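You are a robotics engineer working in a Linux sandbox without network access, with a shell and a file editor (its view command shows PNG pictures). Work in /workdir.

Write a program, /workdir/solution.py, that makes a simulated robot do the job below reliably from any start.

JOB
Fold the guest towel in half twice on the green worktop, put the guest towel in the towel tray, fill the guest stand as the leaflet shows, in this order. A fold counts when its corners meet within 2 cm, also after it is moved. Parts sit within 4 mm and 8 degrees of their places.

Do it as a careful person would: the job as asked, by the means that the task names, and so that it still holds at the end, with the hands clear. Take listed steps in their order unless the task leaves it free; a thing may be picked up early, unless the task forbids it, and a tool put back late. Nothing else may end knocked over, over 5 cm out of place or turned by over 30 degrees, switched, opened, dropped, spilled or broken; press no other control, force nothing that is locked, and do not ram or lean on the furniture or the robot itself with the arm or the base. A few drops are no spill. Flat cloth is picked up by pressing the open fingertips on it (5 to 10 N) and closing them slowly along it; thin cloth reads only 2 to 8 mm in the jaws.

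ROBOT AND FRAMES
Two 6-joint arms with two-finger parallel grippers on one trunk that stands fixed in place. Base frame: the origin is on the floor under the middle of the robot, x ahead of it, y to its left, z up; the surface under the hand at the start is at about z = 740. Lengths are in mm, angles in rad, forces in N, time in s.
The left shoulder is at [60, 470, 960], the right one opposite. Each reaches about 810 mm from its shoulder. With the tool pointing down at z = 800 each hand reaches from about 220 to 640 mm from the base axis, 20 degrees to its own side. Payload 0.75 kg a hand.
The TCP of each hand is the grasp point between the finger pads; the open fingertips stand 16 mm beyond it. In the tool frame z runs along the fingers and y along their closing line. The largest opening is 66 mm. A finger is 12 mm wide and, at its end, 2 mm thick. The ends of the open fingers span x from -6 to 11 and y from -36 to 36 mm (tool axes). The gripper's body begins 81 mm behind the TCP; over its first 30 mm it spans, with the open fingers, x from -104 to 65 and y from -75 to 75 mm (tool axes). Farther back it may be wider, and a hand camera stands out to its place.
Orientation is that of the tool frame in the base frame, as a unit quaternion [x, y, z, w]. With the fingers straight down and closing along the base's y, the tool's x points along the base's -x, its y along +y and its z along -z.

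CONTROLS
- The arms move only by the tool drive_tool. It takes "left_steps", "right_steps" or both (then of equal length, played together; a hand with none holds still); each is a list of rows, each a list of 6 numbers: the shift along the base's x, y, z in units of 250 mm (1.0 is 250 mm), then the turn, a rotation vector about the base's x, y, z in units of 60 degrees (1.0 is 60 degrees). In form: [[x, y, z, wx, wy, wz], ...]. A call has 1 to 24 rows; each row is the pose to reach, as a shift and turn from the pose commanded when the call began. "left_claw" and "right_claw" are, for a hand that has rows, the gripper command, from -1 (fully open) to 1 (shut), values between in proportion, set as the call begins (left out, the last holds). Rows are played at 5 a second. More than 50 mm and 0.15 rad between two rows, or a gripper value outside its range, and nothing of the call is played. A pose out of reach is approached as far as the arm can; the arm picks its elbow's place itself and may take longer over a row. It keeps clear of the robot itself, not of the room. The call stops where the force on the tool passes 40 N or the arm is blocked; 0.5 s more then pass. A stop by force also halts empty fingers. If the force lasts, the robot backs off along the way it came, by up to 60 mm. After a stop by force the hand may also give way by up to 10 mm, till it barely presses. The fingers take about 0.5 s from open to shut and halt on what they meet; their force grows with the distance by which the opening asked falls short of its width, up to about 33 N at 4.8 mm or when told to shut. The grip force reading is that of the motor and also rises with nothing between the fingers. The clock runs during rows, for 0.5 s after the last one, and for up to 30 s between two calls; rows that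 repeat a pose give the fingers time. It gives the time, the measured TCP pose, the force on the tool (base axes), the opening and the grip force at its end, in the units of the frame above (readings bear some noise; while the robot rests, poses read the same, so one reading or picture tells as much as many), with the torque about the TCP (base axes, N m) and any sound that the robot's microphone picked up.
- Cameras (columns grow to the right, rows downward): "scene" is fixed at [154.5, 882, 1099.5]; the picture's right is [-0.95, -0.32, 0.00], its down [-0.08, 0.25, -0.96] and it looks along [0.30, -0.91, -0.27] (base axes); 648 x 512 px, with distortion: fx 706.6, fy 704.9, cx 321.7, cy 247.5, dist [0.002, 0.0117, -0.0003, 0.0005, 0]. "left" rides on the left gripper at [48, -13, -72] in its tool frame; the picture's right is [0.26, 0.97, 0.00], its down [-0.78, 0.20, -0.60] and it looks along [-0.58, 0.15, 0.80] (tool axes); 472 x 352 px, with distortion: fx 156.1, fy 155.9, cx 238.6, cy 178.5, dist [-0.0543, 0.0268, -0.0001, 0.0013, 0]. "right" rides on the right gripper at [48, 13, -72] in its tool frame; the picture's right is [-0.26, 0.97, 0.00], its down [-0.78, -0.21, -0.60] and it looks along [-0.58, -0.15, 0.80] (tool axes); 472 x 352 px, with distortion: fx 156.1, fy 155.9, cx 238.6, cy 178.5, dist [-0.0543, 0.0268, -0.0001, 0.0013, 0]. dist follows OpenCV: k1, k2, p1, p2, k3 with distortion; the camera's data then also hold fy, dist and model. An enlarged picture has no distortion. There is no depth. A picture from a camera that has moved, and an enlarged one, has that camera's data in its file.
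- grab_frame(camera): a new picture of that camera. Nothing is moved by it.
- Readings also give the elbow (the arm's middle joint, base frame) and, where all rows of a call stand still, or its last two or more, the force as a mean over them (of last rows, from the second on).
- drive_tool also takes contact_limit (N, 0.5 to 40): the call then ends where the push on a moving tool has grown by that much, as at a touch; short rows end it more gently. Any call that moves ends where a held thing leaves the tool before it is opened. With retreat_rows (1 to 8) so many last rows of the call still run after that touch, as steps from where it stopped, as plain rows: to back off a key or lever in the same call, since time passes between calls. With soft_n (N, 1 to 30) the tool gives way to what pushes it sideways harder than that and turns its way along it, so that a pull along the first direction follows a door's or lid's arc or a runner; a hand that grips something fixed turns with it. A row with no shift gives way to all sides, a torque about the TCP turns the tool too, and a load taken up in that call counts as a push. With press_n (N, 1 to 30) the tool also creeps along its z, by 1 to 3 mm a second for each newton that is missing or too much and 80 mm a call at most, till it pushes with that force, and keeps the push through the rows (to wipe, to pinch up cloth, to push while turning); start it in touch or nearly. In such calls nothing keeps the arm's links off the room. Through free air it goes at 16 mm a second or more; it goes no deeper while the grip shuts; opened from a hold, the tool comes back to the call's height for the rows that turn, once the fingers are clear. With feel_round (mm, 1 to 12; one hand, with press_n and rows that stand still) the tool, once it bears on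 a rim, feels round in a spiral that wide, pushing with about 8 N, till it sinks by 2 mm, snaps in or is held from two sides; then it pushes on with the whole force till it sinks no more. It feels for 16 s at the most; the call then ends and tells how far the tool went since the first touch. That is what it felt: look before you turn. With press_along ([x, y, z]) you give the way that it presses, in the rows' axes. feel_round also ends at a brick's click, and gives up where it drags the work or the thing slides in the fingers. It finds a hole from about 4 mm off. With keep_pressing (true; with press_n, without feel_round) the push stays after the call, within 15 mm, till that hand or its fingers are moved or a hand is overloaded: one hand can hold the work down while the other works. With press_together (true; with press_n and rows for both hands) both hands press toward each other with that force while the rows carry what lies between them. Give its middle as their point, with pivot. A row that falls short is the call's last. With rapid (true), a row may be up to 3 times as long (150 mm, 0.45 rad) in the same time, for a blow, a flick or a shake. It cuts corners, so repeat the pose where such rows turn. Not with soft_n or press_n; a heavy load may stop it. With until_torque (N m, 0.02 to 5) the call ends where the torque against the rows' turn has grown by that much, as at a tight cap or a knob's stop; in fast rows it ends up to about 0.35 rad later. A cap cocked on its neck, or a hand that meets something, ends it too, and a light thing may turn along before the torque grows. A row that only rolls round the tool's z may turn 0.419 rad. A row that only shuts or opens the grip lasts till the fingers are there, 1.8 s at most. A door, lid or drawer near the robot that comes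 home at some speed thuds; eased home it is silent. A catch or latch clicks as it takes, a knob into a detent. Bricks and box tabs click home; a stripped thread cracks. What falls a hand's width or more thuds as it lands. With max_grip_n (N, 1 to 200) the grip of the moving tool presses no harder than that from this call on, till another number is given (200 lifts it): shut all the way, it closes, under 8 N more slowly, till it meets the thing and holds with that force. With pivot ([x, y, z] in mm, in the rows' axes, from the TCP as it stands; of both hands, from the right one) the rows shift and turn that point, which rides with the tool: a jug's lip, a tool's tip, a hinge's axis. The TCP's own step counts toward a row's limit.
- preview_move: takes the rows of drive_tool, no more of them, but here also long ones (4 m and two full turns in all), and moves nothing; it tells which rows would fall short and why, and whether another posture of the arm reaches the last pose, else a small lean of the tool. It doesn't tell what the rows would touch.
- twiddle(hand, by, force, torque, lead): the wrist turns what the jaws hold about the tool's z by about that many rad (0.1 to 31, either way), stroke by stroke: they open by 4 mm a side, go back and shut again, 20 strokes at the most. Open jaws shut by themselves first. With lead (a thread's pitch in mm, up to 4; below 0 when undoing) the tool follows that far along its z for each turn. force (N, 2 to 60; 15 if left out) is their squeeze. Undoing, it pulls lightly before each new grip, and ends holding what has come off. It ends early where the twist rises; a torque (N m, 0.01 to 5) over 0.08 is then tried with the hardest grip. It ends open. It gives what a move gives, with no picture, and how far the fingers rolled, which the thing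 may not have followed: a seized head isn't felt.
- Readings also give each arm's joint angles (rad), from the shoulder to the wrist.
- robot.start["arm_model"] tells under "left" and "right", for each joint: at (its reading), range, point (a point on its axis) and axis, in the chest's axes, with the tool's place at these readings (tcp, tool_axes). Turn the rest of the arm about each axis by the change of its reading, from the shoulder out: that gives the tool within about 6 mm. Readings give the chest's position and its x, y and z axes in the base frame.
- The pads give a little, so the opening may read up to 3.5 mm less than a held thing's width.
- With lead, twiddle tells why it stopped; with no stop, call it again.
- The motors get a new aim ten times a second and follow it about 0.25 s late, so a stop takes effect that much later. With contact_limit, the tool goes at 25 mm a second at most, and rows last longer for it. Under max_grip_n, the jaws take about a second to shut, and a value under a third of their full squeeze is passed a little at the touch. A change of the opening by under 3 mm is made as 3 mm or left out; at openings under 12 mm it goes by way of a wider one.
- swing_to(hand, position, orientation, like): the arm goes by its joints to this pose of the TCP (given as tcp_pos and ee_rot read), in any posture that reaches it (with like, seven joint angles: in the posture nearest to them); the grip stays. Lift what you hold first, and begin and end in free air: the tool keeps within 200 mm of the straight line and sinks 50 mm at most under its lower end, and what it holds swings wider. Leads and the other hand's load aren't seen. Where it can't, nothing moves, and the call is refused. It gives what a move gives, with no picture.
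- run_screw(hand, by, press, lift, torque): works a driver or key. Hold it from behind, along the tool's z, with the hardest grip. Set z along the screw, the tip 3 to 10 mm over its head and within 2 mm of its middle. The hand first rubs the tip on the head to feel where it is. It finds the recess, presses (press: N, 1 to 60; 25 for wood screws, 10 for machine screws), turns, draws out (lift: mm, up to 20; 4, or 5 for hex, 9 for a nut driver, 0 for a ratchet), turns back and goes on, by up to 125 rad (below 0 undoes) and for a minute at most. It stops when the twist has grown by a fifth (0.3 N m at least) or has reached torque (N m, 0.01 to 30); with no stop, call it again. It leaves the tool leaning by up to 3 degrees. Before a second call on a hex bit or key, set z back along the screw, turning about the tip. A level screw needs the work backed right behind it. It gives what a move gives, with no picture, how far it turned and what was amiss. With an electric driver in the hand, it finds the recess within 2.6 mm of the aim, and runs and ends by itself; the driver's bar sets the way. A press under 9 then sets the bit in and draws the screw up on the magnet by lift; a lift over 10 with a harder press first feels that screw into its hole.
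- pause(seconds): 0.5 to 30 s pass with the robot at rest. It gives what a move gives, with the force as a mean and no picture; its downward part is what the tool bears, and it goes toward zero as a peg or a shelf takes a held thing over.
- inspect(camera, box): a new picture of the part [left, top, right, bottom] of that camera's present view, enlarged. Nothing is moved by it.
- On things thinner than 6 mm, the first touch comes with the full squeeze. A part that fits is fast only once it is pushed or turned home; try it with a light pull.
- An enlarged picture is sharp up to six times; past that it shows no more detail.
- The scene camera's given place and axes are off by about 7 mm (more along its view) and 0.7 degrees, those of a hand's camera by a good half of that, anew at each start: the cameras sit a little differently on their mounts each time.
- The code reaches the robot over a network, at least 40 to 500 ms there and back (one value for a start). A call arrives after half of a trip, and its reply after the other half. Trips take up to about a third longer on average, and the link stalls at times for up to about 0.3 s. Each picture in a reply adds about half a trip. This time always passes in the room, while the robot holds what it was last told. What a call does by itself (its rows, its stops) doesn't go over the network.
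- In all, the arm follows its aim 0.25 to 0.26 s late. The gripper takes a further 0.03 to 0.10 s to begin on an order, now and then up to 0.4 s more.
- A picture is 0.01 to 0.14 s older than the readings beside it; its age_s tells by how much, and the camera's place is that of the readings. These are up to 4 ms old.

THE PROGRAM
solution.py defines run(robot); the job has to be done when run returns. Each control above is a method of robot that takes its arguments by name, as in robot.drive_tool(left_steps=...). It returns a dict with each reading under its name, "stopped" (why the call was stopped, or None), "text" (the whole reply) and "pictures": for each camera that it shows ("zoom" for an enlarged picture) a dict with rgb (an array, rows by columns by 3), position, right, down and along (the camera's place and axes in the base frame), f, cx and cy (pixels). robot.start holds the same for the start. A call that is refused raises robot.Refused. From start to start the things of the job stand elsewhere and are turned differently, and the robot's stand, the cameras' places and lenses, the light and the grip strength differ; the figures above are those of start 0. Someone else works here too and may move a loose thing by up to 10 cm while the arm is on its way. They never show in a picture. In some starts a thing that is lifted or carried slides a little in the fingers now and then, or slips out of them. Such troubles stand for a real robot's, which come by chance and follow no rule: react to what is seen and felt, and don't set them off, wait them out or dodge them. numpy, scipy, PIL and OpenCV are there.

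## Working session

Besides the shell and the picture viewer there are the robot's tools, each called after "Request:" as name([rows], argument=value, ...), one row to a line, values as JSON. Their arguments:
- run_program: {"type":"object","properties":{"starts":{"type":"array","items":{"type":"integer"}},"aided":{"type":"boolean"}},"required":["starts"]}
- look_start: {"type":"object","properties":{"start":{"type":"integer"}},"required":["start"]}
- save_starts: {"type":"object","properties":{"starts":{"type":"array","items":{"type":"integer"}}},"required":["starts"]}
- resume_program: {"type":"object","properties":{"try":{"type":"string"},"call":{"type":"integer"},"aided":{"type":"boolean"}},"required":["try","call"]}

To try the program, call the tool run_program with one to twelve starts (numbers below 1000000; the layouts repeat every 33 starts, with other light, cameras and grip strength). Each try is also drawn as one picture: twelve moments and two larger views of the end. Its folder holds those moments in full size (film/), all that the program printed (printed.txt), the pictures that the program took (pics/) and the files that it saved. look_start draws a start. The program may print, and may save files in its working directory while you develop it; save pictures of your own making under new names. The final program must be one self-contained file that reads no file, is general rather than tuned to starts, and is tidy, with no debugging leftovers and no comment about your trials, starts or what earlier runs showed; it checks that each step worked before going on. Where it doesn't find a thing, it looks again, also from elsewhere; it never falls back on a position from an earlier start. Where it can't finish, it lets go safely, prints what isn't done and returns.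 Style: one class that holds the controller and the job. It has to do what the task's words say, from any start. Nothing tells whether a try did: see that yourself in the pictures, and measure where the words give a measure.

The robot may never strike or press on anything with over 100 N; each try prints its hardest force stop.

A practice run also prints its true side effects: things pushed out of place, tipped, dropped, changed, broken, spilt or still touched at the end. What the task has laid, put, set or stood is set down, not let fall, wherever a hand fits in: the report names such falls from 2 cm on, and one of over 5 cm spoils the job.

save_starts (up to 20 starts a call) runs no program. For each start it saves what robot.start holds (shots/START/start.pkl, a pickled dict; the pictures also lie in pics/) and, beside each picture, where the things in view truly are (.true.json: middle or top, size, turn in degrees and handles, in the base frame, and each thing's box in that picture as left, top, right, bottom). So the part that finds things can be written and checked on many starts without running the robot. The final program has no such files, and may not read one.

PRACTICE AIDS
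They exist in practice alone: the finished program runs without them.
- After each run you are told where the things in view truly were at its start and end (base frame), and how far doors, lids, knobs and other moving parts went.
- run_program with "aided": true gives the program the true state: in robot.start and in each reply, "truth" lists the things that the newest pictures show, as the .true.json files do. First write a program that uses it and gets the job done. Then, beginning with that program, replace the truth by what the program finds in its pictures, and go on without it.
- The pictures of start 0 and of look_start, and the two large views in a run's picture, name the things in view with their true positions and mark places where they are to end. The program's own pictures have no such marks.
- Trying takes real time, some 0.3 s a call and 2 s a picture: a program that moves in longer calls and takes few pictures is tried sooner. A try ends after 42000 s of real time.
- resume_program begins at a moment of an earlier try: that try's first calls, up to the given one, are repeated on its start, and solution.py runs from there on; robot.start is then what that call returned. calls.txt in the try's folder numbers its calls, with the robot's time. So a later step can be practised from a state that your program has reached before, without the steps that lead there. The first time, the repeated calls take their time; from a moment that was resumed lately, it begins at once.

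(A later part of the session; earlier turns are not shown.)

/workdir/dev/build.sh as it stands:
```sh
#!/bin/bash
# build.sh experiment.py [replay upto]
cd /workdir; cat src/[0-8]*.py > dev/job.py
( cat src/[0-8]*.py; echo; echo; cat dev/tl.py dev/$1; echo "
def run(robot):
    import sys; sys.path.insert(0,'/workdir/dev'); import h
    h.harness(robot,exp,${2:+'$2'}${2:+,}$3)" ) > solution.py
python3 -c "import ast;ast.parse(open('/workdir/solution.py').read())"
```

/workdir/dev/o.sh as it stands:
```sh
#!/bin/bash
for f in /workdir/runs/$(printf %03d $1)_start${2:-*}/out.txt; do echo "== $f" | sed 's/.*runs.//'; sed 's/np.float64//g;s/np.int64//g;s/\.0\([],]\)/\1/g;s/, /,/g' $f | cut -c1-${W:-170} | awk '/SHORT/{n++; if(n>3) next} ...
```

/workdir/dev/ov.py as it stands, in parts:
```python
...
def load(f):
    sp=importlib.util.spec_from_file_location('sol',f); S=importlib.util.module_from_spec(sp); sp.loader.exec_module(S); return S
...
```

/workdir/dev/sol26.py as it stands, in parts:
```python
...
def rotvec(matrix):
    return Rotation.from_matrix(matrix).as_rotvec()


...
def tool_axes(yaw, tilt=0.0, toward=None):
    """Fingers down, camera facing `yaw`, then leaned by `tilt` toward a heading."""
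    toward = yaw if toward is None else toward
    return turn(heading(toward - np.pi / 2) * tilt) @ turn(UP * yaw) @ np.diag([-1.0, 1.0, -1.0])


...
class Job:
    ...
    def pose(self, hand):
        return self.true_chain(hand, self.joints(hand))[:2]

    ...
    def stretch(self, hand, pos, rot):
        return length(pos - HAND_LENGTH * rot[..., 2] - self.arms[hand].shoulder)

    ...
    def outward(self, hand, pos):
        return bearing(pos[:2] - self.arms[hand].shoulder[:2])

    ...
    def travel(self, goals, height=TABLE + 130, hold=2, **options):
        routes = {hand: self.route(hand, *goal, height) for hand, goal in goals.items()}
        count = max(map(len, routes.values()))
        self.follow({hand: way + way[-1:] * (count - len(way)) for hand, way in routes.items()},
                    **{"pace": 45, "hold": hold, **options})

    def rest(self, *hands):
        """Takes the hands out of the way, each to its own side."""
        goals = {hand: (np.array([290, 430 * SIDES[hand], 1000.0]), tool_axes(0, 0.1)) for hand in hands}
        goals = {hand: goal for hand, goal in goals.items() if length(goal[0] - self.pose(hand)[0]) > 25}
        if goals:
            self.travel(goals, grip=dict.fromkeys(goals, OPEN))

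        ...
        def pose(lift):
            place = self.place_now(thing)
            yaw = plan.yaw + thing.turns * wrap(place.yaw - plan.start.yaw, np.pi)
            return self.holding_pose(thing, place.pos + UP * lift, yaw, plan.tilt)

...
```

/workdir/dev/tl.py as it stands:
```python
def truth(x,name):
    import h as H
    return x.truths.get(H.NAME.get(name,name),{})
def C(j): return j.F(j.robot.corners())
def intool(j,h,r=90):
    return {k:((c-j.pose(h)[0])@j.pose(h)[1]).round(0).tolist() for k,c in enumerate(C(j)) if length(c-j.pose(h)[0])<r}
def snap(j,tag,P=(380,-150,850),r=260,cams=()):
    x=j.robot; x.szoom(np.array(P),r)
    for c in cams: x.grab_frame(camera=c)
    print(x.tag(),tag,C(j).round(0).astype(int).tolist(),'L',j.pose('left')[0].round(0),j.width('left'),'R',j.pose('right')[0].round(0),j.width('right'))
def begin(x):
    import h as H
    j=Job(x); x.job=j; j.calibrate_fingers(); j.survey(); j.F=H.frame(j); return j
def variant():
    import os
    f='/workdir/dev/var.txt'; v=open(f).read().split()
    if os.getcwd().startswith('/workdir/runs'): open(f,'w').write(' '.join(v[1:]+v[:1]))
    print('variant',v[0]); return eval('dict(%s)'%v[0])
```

View /workdir/view/a.png

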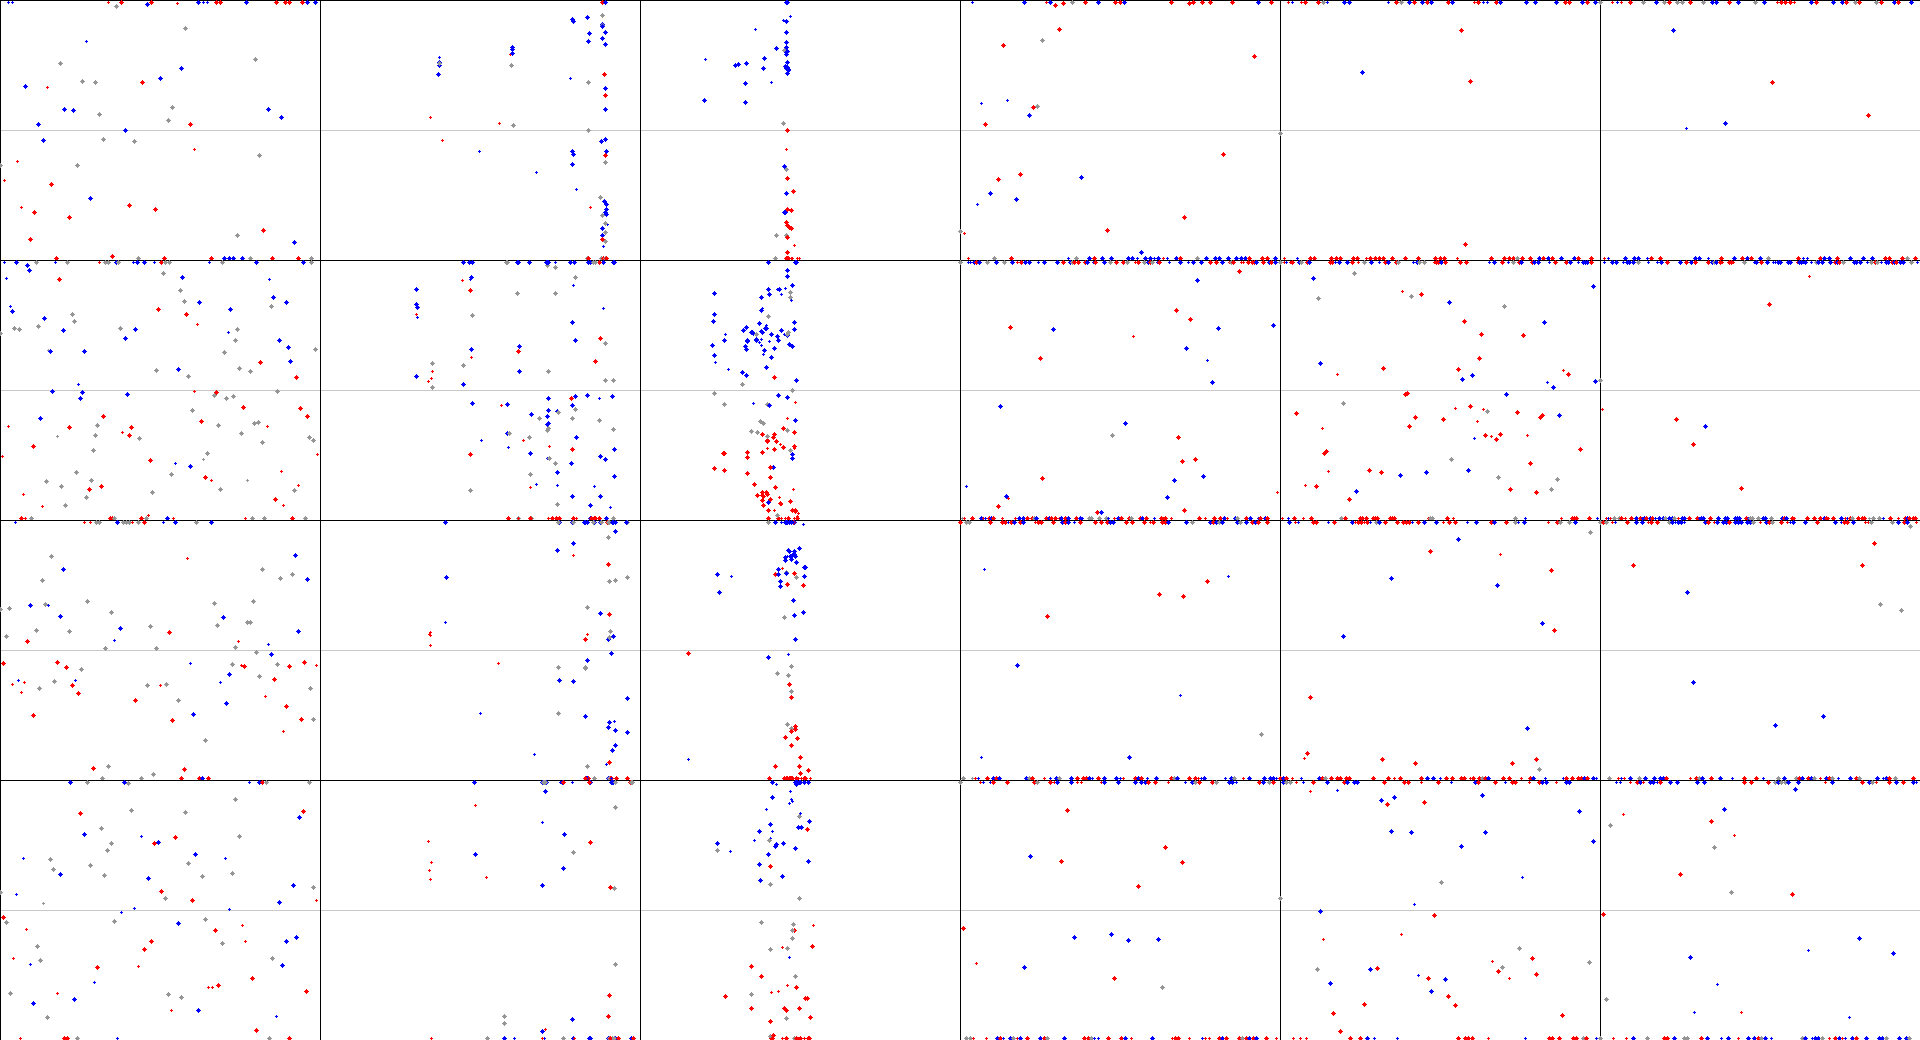

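```bash
cd /workdir/dev && cat > q.py <<'E'
import pickle,numpy as np
np.set_printoptions(precision=1,suppress=True,linewidth=200,formatter={'float':lambda v:'%6.1f'%v})
D=pickle.load(open('fr.pkl','rb'))
for k,lo,hi in((('26_5','left'),25,62),(('26_14','left'),28,58)):
  for o in D[k]:
    if lo<=o['n']<=hi: print(o['n'],o['seg'],'%2d'%o['rows'],'dq',np.clip(o['dq']*1000,-999,999),'lag',o['lag']*1000)
E
python3 q.py
```

```text
25 0  6 dq [   2.6   61.4   61.2   -8.4 -124.2   10.0] lag [   8.3   18.5  -19.1  -24.5    1.1   20.4]
26 0  2 dq [  -0.2   17.7  -29.3    2.9    9.0   -0.0] lag [   1.9   17.2  -30.3  -12.1    8.4    8.4]
27 0  5 dq [  -1.6    0.3   -0.3   11.1   -0.3  -16.0] lag [   3.5   16.9  -30.0  -23.2    8.8   24.4]
28 0 19 dq [-738.9 -658.8  756.7  -21.3 -101.5   44.0] lag [   2.6  -15.4   -8.8  -24.6   -5.0   20.6]
30 0  6 dq [ -20.0  131.5   86.6    3.3 -221.0  -30.0] lag [   6.6   25.7   -6.9  -34.2  -11.6   41.9]
32 0  2 dq [   2.5   35.6   -7.5    0.3  -18.1    7.0] lag [  13.5   23.7  -18.7  -48.3  -14.8   53.2]
34 0  2 dq [   3.0    9.1  -10.5  -10.2    7.3   13.0] lag [  11.7   21.9  -14.6  -39.0  -10.1   41.7]
35 0  2 dq [  -0.1    0.6    7.7   21.0   -7.8  -16.0] lag [   5.2  -12.6   -4.2  -42.4  -12.3   42.4]
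36 0  2 dq [  -2.9   -0.6   -9.1  -16.2    9.6    5.0] lag [   6.4  -14.0  -12.8  -48.1   -9.3   47.9]
37 0  3 dq [   0.5   12.1   19.9    3.1  -37.7    5.0] lag [  12.3   24.5   -9.1  -41.1   -6.7   47.8]
39 1  3 dq [  -0.7   -0.6    0.9   -2.1    0.6   -1.0] lag [   0.7    0.6   -0.9    2.1   -0.6    1.0]
40 1  6 dq [   2.2 -126.8  -48.3    9.0  184.8  -14.0] lag [  -0.9  -48.5  -21.4    3.3   18.8    0.5]
42 1  8 dq [-113.2 -395.4  534.3  -10.8 -150.3   14.0] lag [  -2.0  -13.0  -11.5   -4.5   19.7    7.5]
44 1  3 dq [   3.2   62.9    7.6   -0.2  -57.7    5.0] lag [   2.2  -14.9   -5.7    6.2   14.0    4.1]
46 1  2 dq [  -1.0   14.0    5.3   21.2  -21.9  -28.0] lag [   2.0  -16.0   -3.4  -12.8   13.0   20.7]
47 1  6 dq [  -0.6  174.8   38.9  -68.3 -215.6   75.0] lag [   2.6  -14.6   -1.4  -16.5   12.3   19.0]
48 1  2 dq [   4.4   12.4   -6.2   -1.1   -3.5    5.0] lag [  -1.1  -17.0  -13.8   10.4   12.6   -9.5]
49 1  5 dq [   2.2    0.1   -2.3   13.2   -1.7  -12.0] lag [  -3.3  -17.1  -11.5   -2.9   14.4    2.5]
50 1 20 dq [ 317.3  358.8 -999.0 -261.3  999.0  999.0] lag [  -0.6  -10.1  -19.6    0.5   14.0    0.8]
52 1  6 dq [   0.1   70.0  116.3  -27.1 -213.0   68.0] lag [  -0.0   -5.4  -12.7   -2.3   16.1    6.3]
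54 1  2 dq [  -2.7   29.6  -26.6   14.6    1.1    7.0] lag [  -3.5  -10.6  -15.9   -0.5   13.2    9.3]
55 1  2 dq [  -0.9    0.5   15.0  -12.5   -0.9    4.0] lag [   3.6  -51.3   -8.8   -5.1   12.2    5.8]
56 1  2 dq [   3.2   -4.1   -4.8    5.5   -0.9    2.0] lag [   2.5  -51.5  -24.4    4.3   11.6   -3.9]
58 1  2 dq [  -0.8    0.4   11.3    3.6  -11.7   -0.0] lag [  -3.2  -18.2  -14.4    0.2   16.3   -6.1]
59 1  2 dq [   0.0   -0.1  -18.2   -9.0   10.9   -9.0] lag [  -4.1  -15.7  -20.9   -4.5   18.3   -1.0]
60 1  2 dq [  -1.0   -0.4   16.5   10.7   -8.4   10.0] lag [  -3.6  -15.4  -12.9   -0.8   15.2    2.5]
61 1  2 dq [   0.5   10.2   -9.4  -12.8   -6.2    7.0] lag [  -4.1   -7.7  -19.9   -6.9    4.6   -1.1]
28 0 14 dq [-480.4  -40.3 -312.1   11.9  359.3    4.0] lag [  -1.2    8.1  -21.7   -6.7   12.6    9.2]
30 0  6 dq [  -9.0   77.2   96.2  -10.0 -170.5  -14.0] lag [  -0.4   10.4   -8.0  -13.3    4.6   10.3]
32 0  2 dq [  -1.2    8.5   25.1    9.2  -58.4    7.0] lag [   0.9   10.6   -7.4   -8.1    3.8   14.5]
34 0  2 dq [  -0.2   -0.1   18.1   -7.0  -27.9   -2.0] lag [   2.1  -29.5  -11.1  -14.0    9.4    6.9]
35 0  2 dq [   5.1   -0.2   -0.5    5.0    4.4    0.0] lag [   3.3  -31.2  -27.7   -5.3   17.6    5.9]
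36 0  2 dq [  -5.3    0.1   -6.0    4.9    5.0   -7.0] lag [  -0.1  -33.5  -23.7  -11.1   13.6   11.5]
37 0  3 dq [   2.1    1.4   18.6  -16.0  -27.7   12.0] lag [   4.2   13.4  -14.6  -11.2    8.9   11.2]
39 1  3 dq [   0.3    0.3   -0.1    0.1   -5.2    0.0] lag [  -0.3   -0.3    0.1   -0.1    5.2   -0.0]
40 1  6 dq [   0.4  -88.7  -58.8    0.1  171.0   -0.0] lag [  -0.9  -53.7  -20.7   10.9   15.3   -7.2]
42 1 14 dq [ 804.4 -458.5  716.1 -318.8 -154.6  915.0] lag [   0.3   -6.5   -4.0    5.3   10.2  -10.0]
44 1  3 dq [   1.4   60.5    6.4   25.8  -56.1   -2.0] lag [   0.5   -9.7    1.3    5.0    5.9   -7.5]
46 1  2 dq [   0.3    5.9    6.1  -14.9  -15.7    4.0] lag [   0.2   -7.7    1.0   -4.7    5.5   -4.0]
47 1  6 dq [  -0.3  129.9   29.3  -95.1 -147.1  110.0] lag [   0.4  -10.4    4.5    2.7    4.2   -5.8]
48 1  5 dq [   0.0    0.0    5.1   -7.1   -5.5    1.0] lag [   0.3  -10.4   -0.6    9.7    9.7   -6.8]
49 1 18 dq [-610.5  469.4 -999.0  121.2  936.2  316.0] lag [  -2.9   -8.5  -22.6    1.1   10.5   -3.9]
51 1  6 dq [ -15.4   37.0  147.5   -0.3 -199.0   33.0] lag [  -3.2  -12.0    1.4    2.3    2.9   -1.0]
53 1  2 dq [  -0.0   17.4   -3.5   -0.1   -5.2    7.0] lag [  -3.7  -12.1  -14.9    1.9    1.1   -4.5]
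54 1  2 dq [  -2.6    0.9   -4.9    3.2    0.6  -10.0] lag [  -1.6  -12.7  -13.7   -1.2   -0.6   -4.5]
56 1  2 dq [   5.2    1.7    6.6  -19.0  -10.7   14.0] lag [   0.2  -15.9    2.6    3.2    0.3   -4.5]
57 1  2 dq [  -4.0   -0.3    2.1   23.1   10.3  -12.0] lag [  -3.8  -53.5   -7.7    5.2    2.5   -4.4]
58 1  2 dq [   0.1   -0.2   -9.0  -14.0  -13.9    5.0] lag [  -3.0  -53.0  -17.0    0.8    1.0    1.8]
```

```bash
cd /workdir/dev && cat > q.py <<'E'
import pickle,numpy as np
np.set_printoptions(precision=1,suppress=True,linewidth=200,formatter={'float':lambda v:'%5.1f'%v})
D=pickle.load(open('fr.pkl','rb'))
for k,d in D.items():
    row=[]
    for i in range(6):
        rev=[];same=[]
        for a,b in zip(d,d[1:]):
            if a['seg']!=b['seg'] or np.abs(b['dq']).max()>.08 or b['rows']>2 or abs(a['dq'][i])<.003 or abs(b['dq'][i])<.003: continue
            (rev if a['dq'][i]*b['dq'][i]<0 else same).append((b['lag'][i]-a['lag'][i])*np.sign(b['dq'][i])*1000)
        row.append('%4.1f±%3.1f(%2d) s%4.1f±%3.1f'%(np.mean(rev or [0])/2,np.std(rev or [0]),len(rev),np.mean(same or [0]),np.std(same or [0])))
    print(k,' | '.join(row))
E
python3 q.py; python3 ov.py 26_18 sol26.py 195 215
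```

```text
('26_14', 'left')  1.9±1.5( 6) s-2.7±1.1 |  0.0±0.0( 0) s-0.0±1.2 |  5.5±7.3(13) s-1.2±4.8 |  3.1±3.8(19) s-2.9±5.6 |  0.4±5.5(16) s-0.6±3.8 |  1.7±3.6(15) s-2.3±3.3
('26_5', 'left')  2.9±2.0( 4) s-1.4±2.5 | 23.6±0.2( 2) s-1.5±2.3 |  5.0±4.3(40) s-3.4±2.9 |  2.2±5.8(41) s-5.5±8.9 |  2.1±3.1(23) s-0.6±6.0 |  1.1±6.7(26) s-6.9±9.9
('26_18', 'left')  1.7±0.8( 3) s-0.7±0.7 |  0.0±0.0( 0) s-0.7±3.0 |  4.5±10.2(21) s-4.8±5.2 |  1.9±4.4(22) s-7.4±15.0 |  2.0±7.3(17) s-2.3±7.8 |  2.0±3.8(10) s-5.9±12.5
('26_18', 'right')  2.0±0.7( 5) s 1.7±1.0 |  0.0±0.0( 0) s 2.1±12.0 |  7.6±6.5(17) s-6.7±7.4 |  1.0±4.5(26) s-2.8±1.9 |  1.6±6.1(15) s-2.5±7.0 |  1.7±4.7(16) s-5.7±1.6
('21_14', 'left')  0.8±0.0( 1) s-3.7±0.0 | -0.5±0.0( 1) s-0.2±2.9 |  8.7±4.2( 3) s-2.8±1.8 |  3.4±4.9( 3) s-9.4±5.6 |  0.0±0.0( 0) s 0.3±3.8 |  3.8±2.2( 3) s-8.2±5.1
('21_14', 'right') -2.1±3.2( 2) s-4.1±0.0 |  0.0±0.0( 0) s-0.7±2.5 |  7.2±1.9( 3) s 4.5±11.7 |  0.6±7.0( 6) s-1.6±6.2 |  0.6±6.9( 2) s-1.1±4.8 |  0.5±6.8( 6) s-4.0±0.0
```

View /workdir/view/a.png

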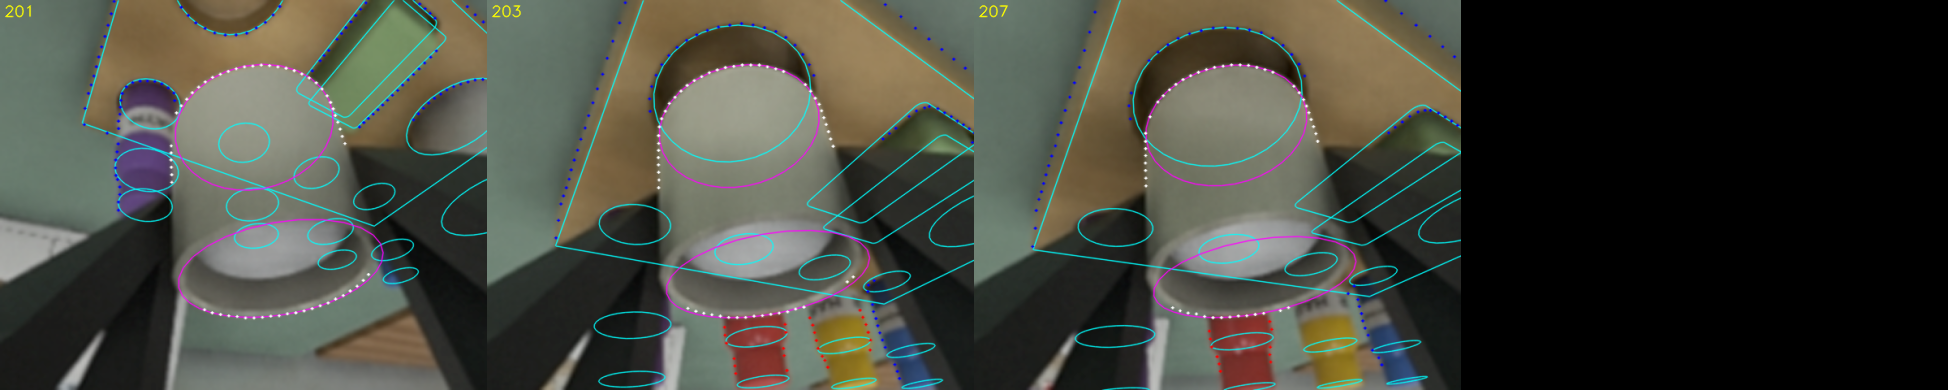

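```bash
cd /workdir/dev && cat > g3.py <<'E'
def exp(x):
    import pickle
    j=Job(x); h='left'; j.rest('right'); j.travel({h:(np.array([350,50,900.]),tool_axes(-.9,.3))}); out=[]
    p0,R0=j.pose(h)
    for y in(-160,-90,0,90,180,280,380,470,580):
      for z in(760,860,1020):
        for yaw in(-1.5,0,1.5):
          for t in(0,.45):
            rows=[];P=[]
            for xx in range(340,100,-10):
                p=np.array([xx,y,z],float); R=tool_axes(j.outward(h,p)+yaw,t); P.append((p,R)); rows.append(np.r_[(p-p0)/250,rotvec(R@R0.T)/np.radians(60)].tolist())
            if j.stretch(h,*P[8])>600: continue
            try: r=x.live.preview_move(left_steps=rows)['text']
            except Exception as e: r='ERR '+str(e)
            out.append((y,z,yaw,t,P,r))
    pickle.dump(out,open('trunk.pkl','wb')); print(len(out))
E
./build.sh g3.py
```

```text
(no output)
```

Request:
run_program(starts=[5], aided=true)

```text
start 5: the program ran to its end; ended at 16 s after 138 calls; force stops 0; side effects: none; picture: runs/027_start5/film.png
truly, at the start (base frame, mm): guest towel middle [458.0, -178.0, 764.0], its own corners [[368.0, -191.0, 743.0], [467.0, -240.0, 743.0], [602.0, -215.0, 743.0], [380.0, -167.0, 794.0]], 23% lying open; green worktop top [555.0, -94.0, 740.0], turned -84.0 degrees; towel tray top [523.0, -459.0, 744.0], turned -55.0 degrees; cotton pot middle [398.0, 41.0, 761.0], turned 109.0 degrees; guest tumbler middle [277.0, 421.0, 776.0], turned 98.0 degrees; wrapped guest soap middle [533.0, -17.0, 754.0], turned -92.0 degrees; blue miniature middle [342.0, -67.0, 777.0], turned -170.0 degrees; yellow miniature middle [371.0, 402.0, 777.0], turned -159.0 degrees; red miniature middle [515.0, 85.0, 777.0], turned 106.0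 degrees; purple miniature middle [319.0, 307.0, 777.0], turned 33.0 degrees; pot lid middle [273.0, 217.0, 747.0], turned -136.0 degrees; tumbler cover middle [245.0, -91.0, 747.0], turned 31.0 degrees; guest stand middle [458.0, 242.0, 751.0], turned -84.0 degrees; leaflet middle [696.0, 179.0, 873.0], turned -85.0 degrees
truly, at the end (base frame, mm): guest towel middle [458.0, -178.0, 764.0], its own corners [[368.0, -191.0, 743.0], [467.0, -240.0, 743.0], [602.0, -215.0, 743.0], [380.0, -167.0, 794.0]], 23% lying open; green worktop top [555.0, -94.0, 740.0], turned -84.0 degrees; towel tray top [523.0, -459.0, 744.0], turned -55.0 degrees; cotton pot middle [398.0, 41.0, 761.0], turned 109.0 degrees; guest tumbler middle [277.0, 421.0, 776.0], turned 98.0 degrees; wrapped guest soap middle [533.0, -17.0, 754.0], turned -92.0 degrees; blue miniature middle [342.0, -67.0, 777.0], turned -170.0 degrees; yellow miniature middle [371.0, 402.0, 777.0], turned -159.0 degrees; red miniature middle [515.0, 85.0, 777.0], turned 106.0 degrees; purple miniature middle [319.0, 307.0, 777.0], turned 33.0 degrees; pot lid middle [273.0, 217.0, 747.0], turned -136.0 degrees; tumbler cover middle [245.0, -91.0, 747.0], turned 31.0 degrees; guest stand middle [458.0, 242.0, 751.0], turned -84.0 degrees; towel tray middle [523.0, -459.0, 752.0], turned -55.0 degrees; leaflet middle [696.0, 179.0, 873.0], turned -85.0 degrees
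```

```bash
cd /workdir/dev && ./o.sh 27 && cat > q.py <<'E'
import pickle,re,numpy as np,collections
o=pickle.load(open('/workdir/runs/027_start5/trunk.pkl','rb'))
print(o[40][5][:420])
T=collections.defaultdict(dict)
for y,z,yaw,t,P,r in o:
    m=re.search(r'rows? ([\d, -]+)',r); why=re.search(r'row \d+: (.{22})',r)
    n=int(re.findall(r'\d+',m[1])[0]) if m and 'short' in r else 25
    T[(z,t,yaw)][y]='%3d%s'%(350-10*n,'' if not why else 'b' if 'meet' in why[1] else why[1][0])
ys=(-160,-90,0,90,180,280,380,470,580); print(' '*16,*['%5d'%y for y in ys])
for k in sorted(T): print('%16s'%str(k).replace(' ',''),*['%5s'%T[k].get(y,'') for y in ys])
E
python3 q.py
```

```text
027_start5/out.txt
136
[2 t6 r36] end
every row is in reach
                  -160   -90     0    90   180   280   380   470   580
    (760,0,-1.5)        340j  220b  220b  230b  240b  250b  250b  240b
       (760,0,0)        340j  250b  240b  240b  240b  230b  230b  220b
     (760,0,1.5)        340j  220b  220b  220b  230b  240b  250b  250b
 (760,0.45,-1.5)        340j  190b  200b  200b  210b  230b  250b  260b
    (760,0.45,0)  340j  260b  260b  260b  260b  340t  340t  340j  340j
  (760,0.45,1.5)        340j  260b  250b  260b  260b  260b  250b  230b
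    (860,0,-1.5)               100   100   100   100  190b  210b  180b
       (860,0,0)               100   100   100   100  140b  180b  120b
     (860,0,1.5)               100   100   100   100  190b  210b  180b
 (860,0.45,-1.5)               100   100   100   100  190b  220b  180b
    (860,0.45,0)  340j   100   100   100   100   100  220b  230b  210b
  (860,0.45,1.5)               100   100   100   100  190b  220b  180b
   (1020,0,-1.5)               100   100   100   100   100   100   100
      (1020,0,0)               100   100   100   100   100   100   100
    (1020,0,1.5)               100   100   100   100   100   100  180j
(1020,0.45,-1.5)               100   100   100   100   100  120b   100
   (1020,0.45,0)         100   100   100   100   100   100  150t   100
 (1020,0.45,1.5)               100   100   100   100   100  120b  180j
```

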